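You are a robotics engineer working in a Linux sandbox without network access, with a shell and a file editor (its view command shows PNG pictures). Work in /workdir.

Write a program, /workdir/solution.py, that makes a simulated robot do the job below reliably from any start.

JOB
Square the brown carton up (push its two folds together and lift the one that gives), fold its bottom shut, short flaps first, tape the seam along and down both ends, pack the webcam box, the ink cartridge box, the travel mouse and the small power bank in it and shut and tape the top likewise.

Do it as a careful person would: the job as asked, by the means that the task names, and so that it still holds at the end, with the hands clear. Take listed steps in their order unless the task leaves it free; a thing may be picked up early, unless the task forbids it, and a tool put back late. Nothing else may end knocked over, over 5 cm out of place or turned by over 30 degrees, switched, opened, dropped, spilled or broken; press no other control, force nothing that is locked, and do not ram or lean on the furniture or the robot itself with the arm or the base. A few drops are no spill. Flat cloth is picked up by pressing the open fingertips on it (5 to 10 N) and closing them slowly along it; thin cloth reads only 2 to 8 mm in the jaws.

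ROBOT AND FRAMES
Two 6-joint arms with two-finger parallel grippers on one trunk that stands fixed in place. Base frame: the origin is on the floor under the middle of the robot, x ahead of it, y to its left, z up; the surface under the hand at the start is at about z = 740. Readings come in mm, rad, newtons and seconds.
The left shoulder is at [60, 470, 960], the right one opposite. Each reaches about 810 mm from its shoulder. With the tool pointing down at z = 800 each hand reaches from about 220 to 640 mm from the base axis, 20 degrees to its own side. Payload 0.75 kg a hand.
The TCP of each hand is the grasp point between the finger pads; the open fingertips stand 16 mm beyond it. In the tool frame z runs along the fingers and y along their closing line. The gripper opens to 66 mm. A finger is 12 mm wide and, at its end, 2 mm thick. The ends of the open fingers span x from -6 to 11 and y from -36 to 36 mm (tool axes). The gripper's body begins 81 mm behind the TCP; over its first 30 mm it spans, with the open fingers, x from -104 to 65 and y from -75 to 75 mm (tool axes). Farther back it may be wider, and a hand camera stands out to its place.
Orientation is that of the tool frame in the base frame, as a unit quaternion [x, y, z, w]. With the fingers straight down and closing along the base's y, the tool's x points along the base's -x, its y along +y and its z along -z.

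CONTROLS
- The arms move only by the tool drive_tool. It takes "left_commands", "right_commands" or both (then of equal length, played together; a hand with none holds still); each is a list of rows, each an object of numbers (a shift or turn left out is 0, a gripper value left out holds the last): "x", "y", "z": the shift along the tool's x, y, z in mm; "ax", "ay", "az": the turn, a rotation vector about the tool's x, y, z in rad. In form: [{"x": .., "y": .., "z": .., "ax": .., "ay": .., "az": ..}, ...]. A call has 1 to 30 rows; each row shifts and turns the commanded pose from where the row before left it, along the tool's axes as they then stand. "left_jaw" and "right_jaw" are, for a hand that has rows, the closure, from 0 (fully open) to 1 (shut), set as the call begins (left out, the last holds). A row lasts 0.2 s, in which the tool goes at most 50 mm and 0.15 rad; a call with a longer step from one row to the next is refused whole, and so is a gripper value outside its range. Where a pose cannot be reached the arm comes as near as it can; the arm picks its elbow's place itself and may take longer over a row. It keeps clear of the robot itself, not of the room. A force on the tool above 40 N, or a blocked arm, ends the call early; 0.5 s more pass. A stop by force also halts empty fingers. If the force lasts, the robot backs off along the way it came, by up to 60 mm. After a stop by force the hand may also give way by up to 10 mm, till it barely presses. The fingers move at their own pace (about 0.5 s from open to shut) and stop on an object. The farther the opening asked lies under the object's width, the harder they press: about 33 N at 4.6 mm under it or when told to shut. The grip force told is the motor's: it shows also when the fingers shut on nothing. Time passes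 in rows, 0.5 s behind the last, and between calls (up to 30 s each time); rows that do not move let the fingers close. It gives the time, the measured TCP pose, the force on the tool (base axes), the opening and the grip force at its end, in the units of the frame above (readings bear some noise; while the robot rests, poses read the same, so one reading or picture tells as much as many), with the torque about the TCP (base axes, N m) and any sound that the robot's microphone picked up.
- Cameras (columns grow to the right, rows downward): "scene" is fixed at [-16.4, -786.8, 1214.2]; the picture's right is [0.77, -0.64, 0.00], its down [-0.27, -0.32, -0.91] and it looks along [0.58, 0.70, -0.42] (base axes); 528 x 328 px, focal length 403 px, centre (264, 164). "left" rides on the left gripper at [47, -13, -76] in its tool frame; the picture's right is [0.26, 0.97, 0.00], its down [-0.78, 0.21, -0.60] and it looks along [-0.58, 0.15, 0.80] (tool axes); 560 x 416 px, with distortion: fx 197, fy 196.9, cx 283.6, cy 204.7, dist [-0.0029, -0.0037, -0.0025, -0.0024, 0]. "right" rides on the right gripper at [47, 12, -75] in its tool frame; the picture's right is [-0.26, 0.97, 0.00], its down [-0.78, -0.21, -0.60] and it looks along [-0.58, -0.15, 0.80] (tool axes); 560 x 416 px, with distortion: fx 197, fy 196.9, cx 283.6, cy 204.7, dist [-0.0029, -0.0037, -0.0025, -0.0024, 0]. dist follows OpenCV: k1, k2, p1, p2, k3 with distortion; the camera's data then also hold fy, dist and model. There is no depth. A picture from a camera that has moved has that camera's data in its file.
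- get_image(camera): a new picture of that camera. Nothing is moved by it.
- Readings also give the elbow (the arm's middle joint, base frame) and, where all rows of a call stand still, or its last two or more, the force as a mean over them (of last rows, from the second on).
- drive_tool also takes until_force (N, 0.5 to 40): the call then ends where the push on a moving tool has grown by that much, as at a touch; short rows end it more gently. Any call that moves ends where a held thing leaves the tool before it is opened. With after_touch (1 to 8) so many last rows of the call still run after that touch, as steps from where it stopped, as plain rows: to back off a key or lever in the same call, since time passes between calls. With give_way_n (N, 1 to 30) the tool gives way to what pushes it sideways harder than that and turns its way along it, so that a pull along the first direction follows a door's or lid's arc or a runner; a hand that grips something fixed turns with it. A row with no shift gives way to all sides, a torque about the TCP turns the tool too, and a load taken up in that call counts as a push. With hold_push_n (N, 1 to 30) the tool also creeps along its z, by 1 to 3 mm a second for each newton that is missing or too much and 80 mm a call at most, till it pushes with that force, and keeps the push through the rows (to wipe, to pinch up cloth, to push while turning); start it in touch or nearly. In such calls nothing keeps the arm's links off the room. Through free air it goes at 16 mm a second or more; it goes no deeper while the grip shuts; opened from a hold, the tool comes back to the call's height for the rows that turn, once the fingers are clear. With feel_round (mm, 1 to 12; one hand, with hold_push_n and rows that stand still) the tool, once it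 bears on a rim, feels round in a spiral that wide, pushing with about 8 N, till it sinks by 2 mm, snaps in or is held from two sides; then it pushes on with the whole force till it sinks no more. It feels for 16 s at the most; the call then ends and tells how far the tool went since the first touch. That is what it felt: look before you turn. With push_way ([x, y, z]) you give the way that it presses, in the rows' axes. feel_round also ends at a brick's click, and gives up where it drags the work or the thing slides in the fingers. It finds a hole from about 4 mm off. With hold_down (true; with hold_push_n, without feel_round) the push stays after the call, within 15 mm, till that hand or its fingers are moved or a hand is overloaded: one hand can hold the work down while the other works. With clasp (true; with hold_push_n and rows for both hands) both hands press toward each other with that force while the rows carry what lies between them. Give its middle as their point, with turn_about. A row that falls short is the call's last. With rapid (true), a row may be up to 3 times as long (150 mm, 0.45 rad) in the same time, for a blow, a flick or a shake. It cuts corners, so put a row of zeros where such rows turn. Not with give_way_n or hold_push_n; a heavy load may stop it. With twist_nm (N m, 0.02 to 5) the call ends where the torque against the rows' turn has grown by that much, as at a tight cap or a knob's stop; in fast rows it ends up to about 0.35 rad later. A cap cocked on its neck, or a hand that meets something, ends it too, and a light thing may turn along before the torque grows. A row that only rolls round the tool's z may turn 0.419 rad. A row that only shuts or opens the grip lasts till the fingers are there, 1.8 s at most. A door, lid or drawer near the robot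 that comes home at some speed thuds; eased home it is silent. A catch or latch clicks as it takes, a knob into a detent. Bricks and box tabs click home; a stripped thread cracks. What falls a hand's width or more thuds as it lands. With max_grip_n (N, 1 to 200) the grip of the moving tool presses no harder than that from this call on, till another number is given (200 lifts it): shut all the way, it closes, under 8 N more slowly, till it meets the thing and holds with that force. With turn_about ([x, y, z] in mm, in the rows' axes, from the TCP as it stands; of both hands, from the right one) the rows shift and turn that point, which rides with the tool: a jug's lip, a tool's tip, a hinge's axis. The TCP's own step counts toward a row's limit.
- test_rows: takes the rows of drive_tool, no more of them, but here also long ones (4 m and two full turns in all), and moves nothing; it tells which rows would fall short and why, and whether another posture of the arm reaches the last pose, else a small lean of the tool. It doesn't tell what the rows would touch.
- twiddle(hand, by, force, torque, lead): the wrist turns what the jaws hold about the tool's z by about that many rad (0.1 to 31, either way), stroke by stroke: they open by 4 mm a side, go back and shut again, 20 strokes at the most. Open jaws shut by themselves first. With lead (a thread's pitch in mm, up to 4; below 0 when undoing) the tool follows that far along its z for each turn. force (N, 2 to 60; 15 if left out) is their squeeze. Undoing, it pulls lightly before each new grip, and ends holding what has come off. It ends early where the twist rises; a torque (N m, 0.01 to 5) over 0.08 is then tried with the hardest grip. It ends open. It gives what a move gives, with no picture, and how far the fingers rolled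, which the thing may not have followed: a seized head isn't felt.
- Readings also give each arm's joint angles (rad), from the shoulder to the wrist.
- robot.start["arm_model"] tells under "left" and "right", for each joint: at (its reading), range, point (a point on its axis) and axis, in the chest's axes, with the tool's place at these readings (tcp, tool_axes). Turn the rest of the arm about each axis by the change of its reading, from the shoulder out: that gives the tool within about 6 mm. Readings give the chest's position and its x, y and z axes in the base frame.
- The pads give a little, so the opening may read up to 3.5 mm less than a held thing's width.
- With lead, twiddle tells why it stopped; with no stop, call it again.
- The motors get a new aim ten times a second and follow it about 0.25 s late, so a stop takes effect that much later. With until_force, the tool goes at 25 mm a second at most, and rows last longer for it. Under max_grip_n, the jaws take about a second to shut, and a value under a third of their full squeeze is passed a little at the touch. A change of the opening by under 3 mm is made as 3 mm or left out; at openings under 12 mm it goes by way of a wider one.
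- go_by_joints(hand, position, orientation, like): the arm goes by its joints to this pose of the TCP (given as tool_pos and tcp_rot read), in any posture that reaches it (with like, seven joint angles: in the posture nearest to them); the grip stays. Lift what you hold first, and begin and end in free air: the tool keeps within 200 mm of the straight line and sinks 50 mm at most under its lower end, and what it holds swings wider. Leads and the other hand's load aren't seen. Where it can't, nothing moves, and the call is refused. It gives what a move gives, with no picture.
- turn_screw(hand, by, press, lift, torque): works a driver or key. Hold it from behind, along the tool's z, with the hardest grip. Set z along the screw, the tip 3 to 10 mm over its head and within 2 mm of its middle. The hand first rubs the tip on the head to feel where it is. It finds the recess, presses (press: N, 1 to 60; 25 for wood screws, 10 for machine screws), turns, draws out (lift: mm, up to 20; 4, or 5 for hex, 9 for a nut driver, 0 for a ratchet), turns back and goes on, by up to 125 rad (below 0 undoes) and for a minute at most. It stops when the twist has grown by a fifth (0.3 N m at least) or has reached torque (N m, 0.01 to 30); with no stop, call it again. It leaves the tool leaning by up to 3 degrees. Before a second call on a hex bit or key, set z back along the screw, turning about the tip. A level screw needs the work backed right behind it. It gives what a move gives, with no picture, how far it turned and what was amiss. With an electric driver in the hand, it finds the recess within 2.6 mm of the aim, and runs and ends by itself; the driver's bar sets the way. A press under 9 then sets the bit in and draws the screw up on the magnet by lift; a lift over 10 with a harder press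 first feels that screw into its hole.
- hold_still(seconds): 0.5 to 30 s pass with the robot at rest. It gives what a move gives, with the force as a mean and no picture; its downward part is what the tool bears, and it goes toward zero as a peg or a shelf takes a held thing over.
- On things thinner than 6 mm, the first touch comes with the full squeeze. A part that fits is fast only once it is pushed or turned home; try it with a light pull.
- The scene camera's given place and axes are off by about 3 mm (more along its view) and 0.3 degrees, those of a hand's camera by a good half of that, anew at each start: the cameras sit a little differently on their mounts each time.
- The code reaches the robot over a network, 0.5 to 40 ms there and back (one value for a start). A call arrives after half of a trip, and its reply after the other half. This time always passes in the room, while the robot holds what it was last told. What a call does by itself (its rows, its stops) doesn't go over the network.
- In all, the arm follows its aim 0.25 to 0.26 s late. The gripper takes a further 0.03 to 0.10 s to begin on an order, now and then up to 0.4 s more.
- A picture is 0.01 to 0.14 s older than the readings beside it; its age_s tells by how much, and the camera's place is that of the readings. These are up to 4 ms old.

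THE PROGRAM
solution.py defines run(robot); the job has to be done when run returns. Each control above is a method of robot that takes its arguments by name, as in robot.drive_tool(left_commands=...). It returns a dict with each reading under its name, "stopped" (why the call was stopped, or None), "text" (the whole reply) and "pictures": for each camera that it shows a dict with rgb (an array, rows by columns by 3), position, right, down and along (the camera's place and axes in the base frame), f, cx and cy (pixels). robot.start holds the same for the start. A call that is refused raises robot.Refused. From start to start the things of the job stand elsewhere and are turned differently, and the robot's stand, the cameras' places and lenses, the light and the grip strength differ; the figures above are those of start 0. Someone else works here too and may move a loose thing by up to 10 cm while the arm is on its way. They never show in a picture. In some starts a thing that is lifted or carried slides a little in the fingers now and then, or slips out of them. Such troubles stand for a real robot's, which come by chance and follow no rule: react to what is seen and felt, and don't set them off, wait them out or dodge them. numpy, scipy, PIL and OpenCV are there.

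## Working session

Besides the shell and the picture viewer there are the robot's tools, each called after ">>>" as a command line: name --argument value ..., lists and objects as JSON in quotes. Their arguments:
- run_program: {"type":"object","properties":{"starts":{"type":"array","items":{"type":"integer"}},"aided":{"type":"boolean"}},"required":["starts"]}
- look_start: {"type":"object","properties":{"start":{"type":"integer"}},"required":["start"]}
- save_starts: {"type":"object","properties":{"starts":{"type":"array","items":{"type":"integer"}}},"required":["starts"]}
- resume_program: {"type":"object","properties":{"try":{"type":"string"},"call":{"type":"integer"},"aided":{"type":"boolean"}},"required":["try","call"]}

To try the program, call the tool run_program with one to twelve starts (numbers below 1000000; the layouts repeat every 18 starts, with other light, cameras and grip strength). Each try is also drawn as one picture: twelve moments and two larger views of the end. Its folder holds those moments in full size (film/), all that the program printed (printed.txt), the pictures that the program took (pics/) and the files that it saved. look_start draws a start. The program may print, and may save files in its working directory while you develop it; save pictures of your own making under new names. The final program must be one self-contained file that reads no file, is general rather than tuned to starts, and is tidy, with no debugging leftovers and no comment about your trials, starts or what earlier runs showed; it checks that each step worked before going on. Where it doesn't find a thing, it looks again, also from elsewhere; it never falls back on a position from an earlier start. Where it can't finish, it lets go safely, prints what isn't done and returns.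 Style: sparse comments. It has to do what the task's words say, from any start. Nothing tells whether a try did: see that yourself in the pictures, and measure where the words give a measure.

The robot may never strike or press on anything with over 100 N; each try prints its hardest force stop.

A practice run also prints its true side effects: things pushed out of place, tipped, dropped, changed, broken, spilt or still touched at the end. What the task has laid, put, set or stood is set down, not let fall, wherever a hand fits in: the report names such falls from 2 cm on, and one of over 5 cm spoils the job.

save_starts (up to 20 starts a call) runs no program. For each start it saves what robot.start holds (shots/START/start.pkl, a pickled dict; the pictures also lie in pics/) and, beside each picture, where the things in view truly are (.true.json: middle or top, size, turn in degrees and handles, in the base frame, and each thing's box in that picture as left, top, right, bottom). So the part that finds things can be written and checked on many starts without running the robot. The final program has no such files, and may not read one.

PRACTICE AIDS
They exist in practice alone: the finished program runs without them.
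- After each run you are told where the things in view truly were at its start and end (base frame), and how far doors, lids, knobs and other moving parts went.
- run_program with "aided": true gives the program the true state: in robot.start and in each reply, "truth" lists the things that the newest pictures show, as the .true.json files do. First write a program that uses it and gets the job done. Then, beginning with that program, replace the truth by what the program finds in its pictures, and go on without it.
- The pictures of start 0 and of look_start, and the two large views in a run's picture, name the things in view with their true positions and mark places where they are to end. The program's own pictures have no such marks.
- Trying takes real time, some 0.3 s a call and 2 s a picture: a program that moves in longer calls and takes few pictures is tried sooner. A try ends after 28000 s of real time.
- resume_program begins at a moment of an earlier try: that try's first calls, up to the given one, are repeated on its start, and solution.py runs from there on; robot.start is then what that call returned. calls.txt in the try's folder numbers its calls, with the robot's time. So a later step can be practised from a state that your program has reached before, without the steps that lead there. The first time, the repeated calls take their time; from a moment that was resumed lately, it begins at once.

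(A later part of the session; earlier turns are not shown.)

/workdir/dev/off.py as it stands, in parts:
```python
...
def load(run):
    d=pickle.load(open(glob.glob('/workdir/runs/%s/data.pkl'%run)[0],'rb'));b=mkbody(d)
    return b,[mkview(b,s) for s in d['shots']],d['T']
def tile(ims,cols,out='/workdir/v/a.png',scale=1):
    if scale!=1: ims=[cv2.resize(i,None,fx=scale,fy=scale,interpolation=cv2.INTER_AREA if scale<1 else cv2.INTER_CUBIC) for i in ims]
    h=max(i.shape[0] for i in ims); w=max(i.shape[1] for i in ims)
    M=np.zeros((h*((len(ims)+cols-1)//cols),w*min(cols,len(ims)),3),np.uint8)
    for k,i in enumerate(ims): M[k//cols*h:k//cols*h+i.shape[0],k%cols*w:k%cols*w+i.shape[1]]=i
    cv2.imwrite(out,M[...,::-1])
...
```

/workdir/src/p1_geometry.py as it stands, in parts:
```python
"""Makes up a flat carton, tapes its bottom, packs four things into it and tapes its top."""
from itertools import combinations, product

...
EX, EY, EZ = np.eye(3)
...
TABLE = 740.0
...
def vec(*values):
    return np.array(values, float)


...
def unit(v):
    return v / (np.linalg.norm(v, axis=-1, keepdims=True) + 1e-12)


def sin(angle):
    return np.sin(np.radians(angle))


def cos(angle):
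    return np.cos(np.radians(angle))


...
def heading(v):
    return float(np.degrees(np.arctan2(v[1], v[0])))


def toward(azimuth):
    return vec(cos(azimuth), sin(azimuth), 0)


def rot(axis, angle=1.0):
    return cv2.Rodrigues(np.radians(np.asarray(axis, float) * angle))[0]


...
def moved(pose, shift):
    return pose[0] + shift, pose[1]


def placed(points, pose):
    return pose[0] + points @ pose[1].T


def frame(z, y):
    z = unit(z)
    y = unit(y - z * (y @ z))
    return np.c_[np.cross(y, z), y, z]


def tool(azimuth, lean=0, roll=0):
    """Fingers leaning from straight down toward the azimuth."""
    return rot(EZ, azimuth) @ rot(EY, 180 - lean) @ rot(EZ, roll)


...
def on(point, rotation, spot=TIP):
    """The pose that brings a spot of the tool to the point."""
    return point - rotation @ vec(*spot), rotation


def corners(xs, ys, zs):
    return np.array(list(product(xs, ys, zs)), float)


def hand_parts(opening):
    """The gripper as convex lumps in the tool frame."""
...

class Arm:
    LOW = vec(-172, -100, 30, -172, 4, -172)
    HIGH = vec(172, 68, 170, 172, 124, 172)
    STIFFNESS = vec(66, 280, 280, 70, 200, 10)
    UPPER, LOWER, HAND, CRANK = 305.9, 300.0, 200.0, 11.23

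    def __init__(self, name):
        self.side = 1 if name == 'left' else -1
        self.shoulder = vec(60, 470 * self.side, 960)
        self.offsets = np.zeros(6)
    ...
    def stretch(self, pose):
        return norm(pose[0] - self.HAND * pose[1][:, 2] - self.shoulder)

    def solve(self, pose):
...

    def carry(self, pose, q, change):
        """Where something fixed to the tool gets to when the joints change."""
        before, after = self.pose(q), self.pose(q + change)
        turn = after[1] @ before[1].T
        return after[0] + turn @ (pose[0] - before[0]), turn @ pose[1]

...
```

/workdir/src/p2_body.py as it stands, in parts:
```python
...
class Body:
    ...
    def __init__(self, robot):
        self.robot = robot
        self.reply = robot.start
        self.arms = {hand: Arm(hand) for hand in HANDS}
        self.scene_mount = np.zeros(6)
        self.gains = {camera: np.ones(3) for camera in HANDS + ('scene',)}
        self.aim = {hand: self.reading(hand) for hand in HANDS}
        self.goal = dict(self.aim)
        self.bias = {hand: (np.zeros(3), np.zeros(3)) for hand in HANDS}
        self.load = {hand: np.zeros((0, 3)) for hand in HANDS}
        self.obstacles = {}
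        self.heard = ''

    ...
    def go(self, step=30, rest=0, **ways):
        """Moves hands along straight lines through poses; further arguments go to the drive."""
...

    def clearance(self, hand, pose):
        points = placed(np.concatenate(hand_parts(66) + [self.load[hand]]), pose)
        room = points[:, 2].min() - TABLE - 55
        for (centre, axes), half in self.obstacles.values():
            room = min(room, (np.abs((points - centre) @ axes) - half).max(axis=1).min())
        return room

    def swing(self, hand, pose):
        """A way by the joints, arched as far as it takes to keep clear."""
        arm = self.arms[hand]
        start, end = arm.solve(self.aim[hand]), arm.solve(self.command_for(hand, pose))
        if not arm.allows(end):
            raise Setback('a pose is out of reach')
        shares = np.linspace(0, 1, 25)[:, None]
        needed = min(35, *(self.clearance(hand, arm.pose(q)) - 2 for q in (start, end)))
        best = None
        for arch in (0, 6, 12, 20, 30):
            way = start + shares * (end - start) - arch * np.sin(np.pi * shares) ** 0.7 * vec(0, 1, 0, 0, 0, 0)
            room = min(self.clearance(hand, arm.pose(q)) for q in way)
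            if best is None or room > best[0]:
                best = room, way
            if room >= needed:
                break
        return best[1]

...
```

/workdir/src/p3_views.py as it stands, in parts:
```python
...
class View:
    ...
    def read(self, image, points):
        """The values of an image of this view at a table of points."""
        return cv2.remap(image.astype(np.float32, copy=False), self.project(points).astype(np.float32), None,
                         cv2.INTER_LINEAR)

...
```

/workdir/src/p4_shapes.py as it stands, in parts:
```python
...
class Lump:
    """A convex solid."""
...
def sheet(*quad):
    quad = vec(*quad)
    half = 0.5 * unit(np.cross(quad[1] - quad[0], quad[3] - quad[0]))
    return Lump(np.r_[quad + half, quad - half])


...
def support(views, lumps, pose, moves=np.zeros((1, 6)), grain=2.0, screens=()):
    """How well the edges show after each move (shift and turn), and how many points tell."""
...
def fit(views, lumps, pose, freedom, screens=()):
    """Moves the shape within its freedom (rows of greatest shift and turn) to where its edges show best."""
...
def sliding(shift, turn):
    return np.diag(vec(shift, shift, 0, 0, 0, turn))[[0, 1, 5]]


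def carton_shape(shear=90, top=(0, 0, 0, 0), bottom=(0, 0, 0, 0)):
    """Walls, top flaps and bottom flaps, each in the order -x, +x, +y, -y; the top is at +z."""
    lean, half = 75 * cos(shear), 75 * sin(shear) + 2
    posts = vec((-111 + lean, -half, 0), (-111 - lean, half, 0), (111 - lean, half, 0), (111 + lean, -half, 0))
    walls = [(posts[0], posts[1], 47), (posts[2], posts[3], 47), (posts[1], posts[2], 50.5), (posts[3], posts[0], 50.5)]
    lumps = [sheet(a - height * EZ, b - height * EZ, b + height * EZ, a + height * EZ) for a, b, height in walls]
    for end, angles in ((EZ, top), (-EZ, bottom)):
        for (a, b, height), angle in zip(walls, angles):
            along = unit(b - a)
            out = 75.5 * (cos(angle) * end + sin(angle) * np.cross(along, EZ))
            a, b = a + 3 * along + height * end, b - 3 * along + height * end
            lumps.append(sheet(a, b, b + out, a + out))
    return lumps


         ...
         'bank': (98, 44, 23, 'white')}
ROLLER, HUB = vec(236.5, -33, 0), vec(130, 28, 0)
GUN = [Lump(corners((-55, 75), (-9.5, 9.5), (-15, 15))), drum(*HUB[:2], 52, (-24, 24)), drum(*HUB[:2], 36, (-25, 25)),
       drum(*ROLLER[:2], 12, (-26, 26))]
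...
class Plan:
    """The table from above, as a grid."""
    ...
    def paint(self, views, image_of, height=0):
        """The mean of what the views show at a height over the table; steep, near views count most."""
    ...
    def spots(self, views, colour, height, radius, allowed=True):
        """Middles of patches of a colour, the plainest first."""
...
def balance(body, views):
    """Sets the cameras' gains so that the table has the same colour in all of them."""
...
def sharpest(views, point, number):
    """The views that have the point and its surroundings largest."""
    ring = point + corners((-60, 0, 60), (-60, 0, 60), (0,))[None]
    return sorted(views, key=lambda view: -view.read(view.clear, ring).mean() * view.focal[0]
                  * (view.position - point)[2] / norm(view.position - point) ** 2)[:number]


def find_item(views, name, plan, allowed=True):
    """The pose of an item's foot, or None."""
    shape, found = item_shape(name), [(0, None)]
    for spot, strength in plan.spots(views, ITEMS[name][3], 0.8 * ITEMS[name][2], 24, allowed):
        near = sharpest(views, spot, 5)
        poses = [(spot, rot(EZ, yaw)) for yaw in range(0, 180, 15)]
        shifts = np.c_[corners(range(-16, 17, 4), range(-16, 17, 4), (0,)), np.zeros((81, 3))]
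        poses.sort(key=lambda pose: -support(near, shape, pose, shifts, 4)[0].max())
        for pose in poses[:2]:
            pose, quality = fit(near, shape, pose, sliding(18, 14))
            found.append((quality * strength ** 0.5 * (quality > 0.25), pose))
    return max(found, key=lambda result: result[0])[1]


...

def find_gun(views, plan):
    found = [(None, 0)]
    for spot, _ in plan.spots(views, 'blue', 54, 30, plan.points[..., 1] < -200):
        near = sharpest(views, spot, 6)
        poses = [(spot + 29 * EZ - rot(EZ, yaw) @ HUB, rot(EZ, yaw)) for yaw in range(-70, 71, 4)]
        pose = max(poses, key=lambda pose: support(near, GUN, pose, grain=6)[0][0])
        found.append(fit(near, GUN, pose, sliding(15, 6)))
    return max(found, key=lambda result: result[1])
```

```bash
cd /workdir; cut -c1-170 runs/019_start*/log.txt | grep -v "^[lr] t" | head -60; grep -n "def run" -A30 runs/019_start*/solution.py | head -50
```

```text
left 12 0 ['X', 'slip', 'X', 'slip', 24, 24, 24, 'slip']
left 18 0 ['X', 'X', 'X', 'X', 'X', 24, 'X', 'X']
left 25 0 ['X', 'X', 'X', 'X', 'X', 'X', 46, 24]
   !! ['stopped in row 20 (right hand): the force on the tool passed its limit at 40 N (the readings are from after the stop); the commanded pose is now the measured one'
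   !! ['stopped in row 6 (right hand): the force on the tool passed its limit at 46 N (the readings are from after the stop); the commanded pose is now the measured one']
   !! ['stopped in row 5 (right hand): the force on the tool passed its limit at 40 N (the readings are from after the stop); the commanded pose is now the measured one']
   !! ['stopped in row 6 (right hand): the force on the tool passed its limit at 49 N (the readings are from after the stop); the commanded pose is now the measured one']
   !! ['stopped in row 5 (right hand): the force on the tool passed its limit at 42 N (the readings are from after the stop); the commanded pose is now the measured one']
   !! ['stopped in row 17 (left hand): the force on the tool passed its limit at 40 N (the readings are from after the stop); the commanded pose is now the measured one']
   !! ['stopped in row 6 (right hand): the force on the tool passed its limit at 40 N (the readings are from after the stop); the commanded pose is now the measured one']
   !! ['stopped in row 7 (right hand): the force on the tool passed its limit at 52 N (the readings are from after the stop); the commanded pose is now the measured one']
   !! ['stopped in row 5 (right hand): the force on the tool passed its limit at 44 N (the readings are from after the stop); the commanded pose is now the measured one']
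   !! ['stopped in row 21 (left hand): the force on the tool passed its limit at 40 N (the readings are from after the stop); the commanded pose is now the measured one']
   !! ['stopped in row 5 (right hand): the force on the tool passed its limit at 40 N (the readings are from after the stop); the commanded pose is now the measured one']
   !! ['stopped in row 6 (left hand): the force on the tool passed its limit at 40 N (the readings are from after the stop); the commanded pose is now the measured one']
left 32 0 [38, 38, 38, 'slip', 38, 'slip', 38, 38]
   LIMIT left [  39.    36.3  101.3   38.7   33.6 -176. ]
   LIMIT left [  39.2   38.6  100.8   40.4   32.2 -177.9]
   LIMIT left [  40.1   39.1   99.6   39.7   32.3 -176.3]
   !! ['stopped in row 18 (left hand): the force on the tool passed its limit at 40 N (the readings are from after the stop); the commanded pose is now the measured one']
   LIMIT left [  39.5   38.    99.7   38.3   33.8 -174.8]
   !! ['stopped in row 5 (right hand): the force on the tool passed its limit at 40 N (the readings are from after the stop); the commanded pose is now the measured one']
   !! ['stopped in row 8 (left hand): the force on the tool passed its limit at 40 N (the readings are from after the stop); the commanded pose is now the measured one']
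   LIMIT left [  40.5   39.2   99.    39.1   32.6 -175.3]
   LIMIT left [  40.1   38.8   99.5   39.4   32.6 -175.9]
   LIMIT left [  39.7   38.5  100.1   39.6   32.5 -176.5]
   LIMIT left [  39.5   36.8  100.6   38.5   33.5 -175.4]
   LIMIT left [  37.6   34.   101.9   37.2   36.  -176.4]
   LIMIT left [  37.8   36.2  101.6   38.9   34.5 -178.2]
   LIMIT left [  38.    38.4  101.1   40.6   33.  -180.1]
   LIMIT left [  38.9   39.    99.9   40.    33.1 -178.6]
   LIMIT left [  39.7   39.5   98.7   39.3   33.2 -177. ]
   !! ['left hand out of reach, approached as far as the arm can: row 3 (row 3: joint 6 at its end (1 is at the shoulder); short by 9.0 mm and 0.017 rad)']
   LIMIT left [  38.4   35.5  101.1   37.3   35.2 -175.7]
   LIMIT left [  38.8   36.4  100.4   37.6   34.8 -175.7]
   LIMIT left [  39.2   37.3   99.8   37.9   34.4 -175.7]
   LIMIT left [  39.6   38.2   99.1   38.2   34.1 -175.8]
   LIMIT left [  40.    39.1   98.5   38.5   33.7 -175.8]
   LIMIT left [  40.4   40.    97.7   38.8   33.4 -175.8]
   !! ['stopped in row 8 (left hand): the force on the tool passed its limit at 40 N (the readings are from after the stop); the commanded pose is now the measured one']
   LIMIT left [  39.5   38.8   98.    37.6   34.9 -175.3]
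   LIMIT left [  39.8   39.2   97.9   38.    34.4 -175.5]
   LIMIT left [  40.1   39.6   97.8   38.4   33.9 -175.6]
   LIMIT left [  40.4   40.    97.7   38.8   33.4 -175.8]
   LIMIT left [  39.8   39.4   98.7   39.2   33.3 -176.8]
   LIMIT left [  39.2   38.9   99.5   39.5   33.3 -177.8]
   LIMIT left [  38.5   38.3  100.4   39.9   33.3 -178.7]
   LIMIT left [  38.3   36.7  100.9   38.8   34.4 -177.7]
   LIMIT left [  38.    35.   101.4   37.7   35.4 -176.6]
   LIMIT left [  37.7   33.4  101.7   36.7   36.5 -175.6]
   !! ['left hand out of reach, approached as far as the arm can: row 3 (row 3: joint 6 at its end (1 is at the shoulder); short by 7.0 mm and 0.017 rad)']
   LIMIT left [  37.9   36.6   98.8   36.7   35.9 -175.4]
   LIMIT left [  36.8   34.9   99.2   35.8   37.9 -175.7]
   LIMIT left [  35.6   33.2   99.3   34.9   40.  -176. ]
   LIMIT left [  35.8   35.3   99.2   36.3   38.3 -177.6]
   LIMIT left [  36.    37.4   98.9   37.7   36.7 -179.3]
   LIMIT left [  36.2   39.6   98.4   39.2   35.3 -181. ]
   LIMIT left [  37.1   40.2   97.3   38.7   35.4 -179.5]
   LIMIT left [  38.    40.7   96.2   38.1   35.5 -178. ]
   !! ['left hand out of reach, approached as far as the arm can: row 5 (row 5: joint 6 at its end (1 is at the shoulder); short by 16.0 mm and 0.017 rad)']
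148:def run(robot):
149-    b=Bot(robot);b.quiet=True
150-    b.pic('scene')
151-    for tl,rl in ((12,0),(18,0),(25,0),(32,0),(25,90),(36,90)):
152-      out=[]
153-      for rep in (0,1):
154-       for tr in (28,33,38,42):
155-        C,yaw,e=carton(b)
156-        if np.linalg.norm(C[:2]-A(380,-25))>25 or abs(yaw+90)>8: drag(b,(380,-20),-90); C,yaw,e=carton(b)
157-        L=C-110*e; H=C+110*e+3*EZ
158-        RL=tool(yaw,tl,rl); RR=tool(yaw+180,tr)
159-        LT=TIP if rl else RT
160-        b.path(left=[on(L-25*e+40*EZ,RL,LT),on(L-20*e-6*EZ,RL,LT),on(L-4*e-6*EZ,RL,LT)],right=[on(H+180*e+40*EZ,RR,RT),on(H+175*e-6*EZ,RR,RT),on(H+153*e-5*EZ,RR,RT)],step=18,left_jaw=1,right_jaw=1)
161-        res='X'
162-        for ov,up in ((18,-3),(24,15),(30,30),(38,30),(46,30)):
163-            b.move(left=on(L+2*e-6*EZ,RL,LT),right=on(H+(158-ov)*e+up*EZ,RR,RT),step=8,rest=2)
164-            if b.T['right wall']['now']>2.5: res=ov;break
165-        if res=='X' and b.T['brown carton']['tilt']<1: res='slip'
166-        out.append(res)
167-        b.path(left=[on(L-15*e-3*EZ,RL,LT),on(L-25*e+40*EZ,RL,LT)],right=[on(H+170*e,RR,RT),on(H+180*e+40*EZ,RR,RT)],step=14)
168-      log('left',tl,rl,out)
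```

```bash
cd /workdir; python - <<'EOF'
p='src/p1_geometry.py';s=open(p).read()
s=s.replace("""def frame(z, y):""","""def joined(outer, inner):
    return placed(inner[0], outer), outer[1] @ inner[1]


def inverse(pose):
    return -pose[0] @ pose[1], pose[1].T


def frame(z, y):""")
s=s.replace("""class Arm:
""","""HAND_POINTS = vec(*(a + share * (b - a) for part in hand_parts(66) for a, b in combinations(part, 2)
                    for share in (0, 0.33, 0.67, 1)))


def room(points, blocks):
    \"\"\"How far the points keep from blocks, each a pose and half sizes.\"\"\"
    return min([(np.abs(placed(points, inverse(pose))) - half).max(axis=1).min() for pose, half in blocks] + [999])


class Arm:
""")
s=s.replace("""    def carry(self""","""    def ease(self, pose):
        \"\"\"Above zero where the arm holds the pose well clear of its limits.\"\"\"
        q = self.solve(pose)
        return min(575 - self.stretch(pose), 3 * (64 - q[1]), 2 * (160 - q[2]), 2 * (160 - abs(q[3])), 3 * (q[4] - 15),
                   2 * (162 - abs(q[5])))

    def radial(self, point):
        return heading(point - self.shoulder)

    def gaze(self, target, distance, lean, azimuth=None):
        \"\"\"The pose in which the hand's camera sees the target past the fingers.\"\"\"
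        azimuth = self.radial(target) if azimuth is None else azimuth
        return on(target - distance * tool(azimuth, lean + 7)[:, 2], tool(azimuth, lean), (47, -13 * self.side, -76))

    def carry(self""")
open(p,'w').write(s)
p='src/p2_body.py';s=open(p).read()
a=s.index("    def clearance");b=s.index("    def swing")
s=s[:a]+"""    def lift(self, height, *hands):
        self.go(step=25, **{hand: moved(self.pose(hand), height * EZ) for hand in hands})

    def clearance(self, hand, pose):
        points = placed(np.r_[HAND_POINTS, self.load[hand]], pose)
        return min(points[:, 2].min() - TABLE - 55, room(points, self.obstacles))

"""+s[b:]
s=s.replace("self.obstacles = {}","self.obstacles = []")
s=s.replace("""            room = min(self.clearance(hand, arm.pose(q)) for q in way)
            if best is None or room > best[0]:
                best = room, way
            if room >= needed:""","""            gap = min(self.clearance(hand, arm.pose(q)) for q in way)
            if best is None or gap > best[0]:
                best = gap, way
            if gap >= needed:""")
open(p,'w').write(s)

p='src/p4_shapes.py';s=open(p).read()
a=s.index("def carton_shape");b=s.index("ROLLER, HUB")
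s=s[:a]+'''@dataclass(frozen=True)
class Carton:
    """The tube's axis is z. Flaps are in the order -x, +x, +y, -y; those at +z are the upper ones."""
    pose: tuple
    shear: float = 90
    upper: tuple = (0, 0, 0, 0)
    lower: tuple = (0, 0, 0, 0)

    @classmethod
    def lying(cls, spot, yaw, shear=90, **flaps):
        """On the table with its +y wall, whose middle is at the spot."""
        along = toward(yaw)
        centre = vec(*spot[:2], TABLE + 3.7 + 75 * sin(shear)) + 75 * cos(shear) * along
        return cls((centre, np.c_[along, -EZ, np.cross(EZ, along)]), shear, **flaps)

    @classmethod
    def standing(cls, spot, yaw, taped):
        return cls((vec(*spot[:2], TABLE + (52.4 if taped else 126.5)), rot(EZ, yaw)), lower=(90 * taped,) * 4)

    @property
    def yaw(self):
        return heading(self.pose[1][:, 0])

    @property
    def spot(self):
        return vec(*(self.pose[0] - 75 * cos(self.shear) * self.pose[1][:, 0])[:2], TABLE)

    def rim(self, x, y, z=0):
        """A point, measured from the middle of the upper rim."""
        return placed(vec(x, y, 50.5 + z), self.pose)

    def on_flap(self, index, angle, out, along=0, off=0):
        """A point that far out on an upper flap at this angle, and off its outer face."""
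        inward = (EX, -EX, -EY, EY)[index]
        hinge = -111 * inward + along * EY + 47 * EZ if index < 2 else -76 * inward + along * EX + 50.5 * EZ
        return placed(hinge + out * (cos(angle) * EZ + sin(angle) * inward)
                      + off * (sin(angle) * EZ - cos(angle) * inward), self.pose)

    def sheared(self, shear):
        return self.lying(self.spot, self.yaw, shear, upper=self.upper, lower=self.lower)

    def folded(self, index, angle):
        return replace(self, upper=self.upper[:index] + (angle,) + self.upper[index + 1:])

    def shape(self):
        lean, half = 75 * cos(self.shear), 75 * sin(self.shear) + 2
        posts = vec((-111 + lean, -half, 0), (-111 - lean, half, 0), (111 - lean, half, 0), (111 + lean, -half, 0))
        walls = [(posts[i], posts[(i + 1) % 4], height) for i, height in ((0, 47), (2, 47), (1, 50.5), (3, 50.5))]
        lumps = [sheet(a - height * EZ, b - height * EZ, b + height * EZ, a + height * EZ) for a, b, height in walls]
        for end, angles in ((EZ, self.upper), (-EZ, self.lower)):
            for (a, b, height), angle in zip(walls, angles):
                along = unit(b - a)
                out = 75.5 * (cos(angle) * end + sin(angle) * np.cross(along, EZ))
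                a, b = a + 3 * along + height * end, b - 3 * along + height * end
                lumps.append(sheet(a, b, b + out, a + out))
        return lumps

    def block(self):
        points = np.concatenate([lump.points for lump in self.shape()])
        low, high = points.min(axis=0), points.max(axis=0)
        return (placed((low + high) / 2, self.pose), self.pose[1]), (high - low) / 2

    def evidence(self, views, grain=2.0):
        quality, count = support(views, self.shape(), self.pose, grain=grain)
        return (quality[0] - 0.15) * count

    def fitted(self, views, shift, turn):
        pose, quality = fit(views, self.shape(), self.pose, sliding(shift, turn))
        return replace(self, pose=pose), quality

    def with_flaps_seen(self, views, indices, angles):
        carton = self
        for index in indices:
            carton = max((carton.folded(index, angle) for angle in angles), key=lambda c: c.evidence(views, 4))
            carton = max((carton.folded(index, carton.upper[index] + change) for change in range(-4, 5, 2)),
                         key=lambda c: c.evidence(views))
        return carton


@dataclass(frozen=True)
class Item:
    """Its pose is that of the middle of its foot; x runs along its length."""
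    name: str
    colour: str
    size: tuple
    bite: float
    rounded: bool = False
    pose: tuple = None

    def shape(self):
        length, width, height = self.size
        if not self.rounded:
            return [Lump(corners((-length / 2, length / 2), (-width / 2, width / 2), (0, height)))]
        return [Lump(vec(*(13 * EZ + (cos(rise) * toward(angle) + sin(rise) * EZ)
                           * (length / 2, width / 2, height - 13 if rise > 0 else 13)
                           for rise in (-50, -20, 0, 20, 40, 60, 80) for angle in range(0, 360, 15))))]

    def block(self):
        return moved(self.pose, self.size[2] / 2 * EZ), vec(*self.size) / 2

    def grip(self, pitch, turn):
        """The hand's pose on it, leaning along its length."""
        yaw = heading(self.pose[1][:, 0]) + turn
        return on(self.pose[0] + 0.6 * pitch * toward(yaw) + (self.size[2] - self.bite) * EZ, tool(yaw, pitch))


ITEMS = (Item('ink cartridge box', 'purple', (90, 36, 48), 19), Item('webcam box', 'green', (85, 52, 50), 21),
         Item('travel mouse', 'red', (94, 55, 33), 26, True), Item('small power bank', 'white', (98, 44, 23), 17))
'''+s[b:]
a=s.index("def find_item");b=s.index("def find_gun")
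s=s[:a]+'''def find_item(views, item, plan, allowed=True):
    """The item where it is seen, or None."""
    shape, found = item.shape(), [(0, None)]
    for spot, strength in plan.spots(views, item.colour, 0.8 * item.size[2], 24, allowed):
        near = sharpest(views, spot, 5)
        poses = [(spot, rot(EZ, yaw)) for yaw in range(0, 180, 15)]
        shifts = np.c_[corners(range(-16, 17, 4), range(-16, 17, 4), (0,)), np.zeros((81, 3))]
        poses.sort(key=lambda pose: -support(near, shape, pose, shifts, 4)[0].max())
        for pose in poses[:2]:
            pose, quality = fit(near, shape, pose, sliding(18, 14))
            found.append((quality * strength ** 0.5 * (quality > 0.25), replace(item, pose=pose)))
    return max(found, key=lambda result: result[0])[1]


def find_flat_carton(views):
    near, found = sharpest(views, vec(420, -230, TABLE), 7), []
    for yaw in range(-130, -49, 20):
        carton = Carton.lying((420, -170), yaw, 2)
        found.append(fit(near, carton.shape(), carton.pose, sliding(1, 12) * (170, 230, 0, 0, 0, 1)))
    pose = max(found, key=lambda result: result[1])[0]
    carton, quality = Carton(pose, 2).fitted(sharpest(views, pose[0], 8), 8, 3)
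    return carton if quality > 0.25 else None


'''+s[b:]
s=s.replace("""    found = [(None, 0)]
    for spot, _ in plan.spots(views, 'blue'""","""    found = [(None, 0.25)]
    for spot, _ in plan.spots(views, 'blue'""").replace("""        found.append(fit(near, GUN, pose, sliding(15, 6)))
    return max(found, key=lambda result: result[1])""","""        found.append(fit(near, GUN, pose, sliding(15, 6)))
    return max(found, key=lambda result: result[1])[0]""")
s+='''

def map_table(views, plan):
    """The wooden top's front edge, its cells, and all cells that a thing can be set down on."""
    wood, white = plan.share(views, 'wood') > 0.5, plan.share(views, 'white') > 0.5
    front = plan.x[np.argmax(wood[:, (plan.y > -600) & (plan.y < 0)].mean(axis=1) > 0.5)]
    deep = (plan.x > front) & (plan.x < front + 450)
    left = plan.y[np.flatnonzero(wood[deep].mean(axis=0) > 0.3)[-1]]
    x, y = plan.points[..., 0], plan.points[..., 1]
    stand = cv2.morphologyEx((~wood & (y < left) & (x > 500)).astype(np.uint8), cv2.MORPH_OPEN, np.ones((35, 35)))
    top = (x > front) & (y < left) & (cv2.dilate(stand, np.ones((5, 5))) == 0)
    return front, top, top | (white & (x > front) & (y > left + 15))
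'''
open(p,'w').write(s)
p='src/p1_geometry.py';s=open(p).read()
s=s.replace("from itertools","from dataclasses import dataclass, replace\nfrom itertools")
open(p,'w').write(s)
EOF
cat > dev/t7.py <<'EOF'
exec(open('/workdir/dev/off.py').read())
ims=[]
for s in range(18):
    b,V,T=load('05[67]_start%d'%s);balance(b,V);plan=Plan()
    im=np.dstack([plan.paint(V,lambda v:v.rgb[...,k]*v.gain[k]) for k in range(3)]).clip(0,255).astype(np.uint8)
    f,top,free=map_table(V,plan);print(s,f,plan.y[top.any(0)][-1],end=' | ')
    im[~free]//=3;im[free&~top,2]=255
    ims.append(im[::-1,::-1][:,:330].copy())
tile(ims,4,scale=1.4)
EOF
python dev/t7.py
```

```text
0 252.0 224.0 | 1 252.0 212.0 | 2 248.0 268.0 | 3 300.0 116.0 | 4 244.0 264.0 | 5 200.0 316.0 | 6 200.0 312.0 | 7 252.0 364.0 | 8 244.0 364.0 | 9 252.0 272.0 | 10 200.0 320.0 | 11 196.0 216.0 | 12 200.0 320.0 | 13 248.0 360.0 | 14 184.0 216.0 | 15 244.0 368.0 | 16 244.0 264.0 | 17 248.0 264.0 | 
```

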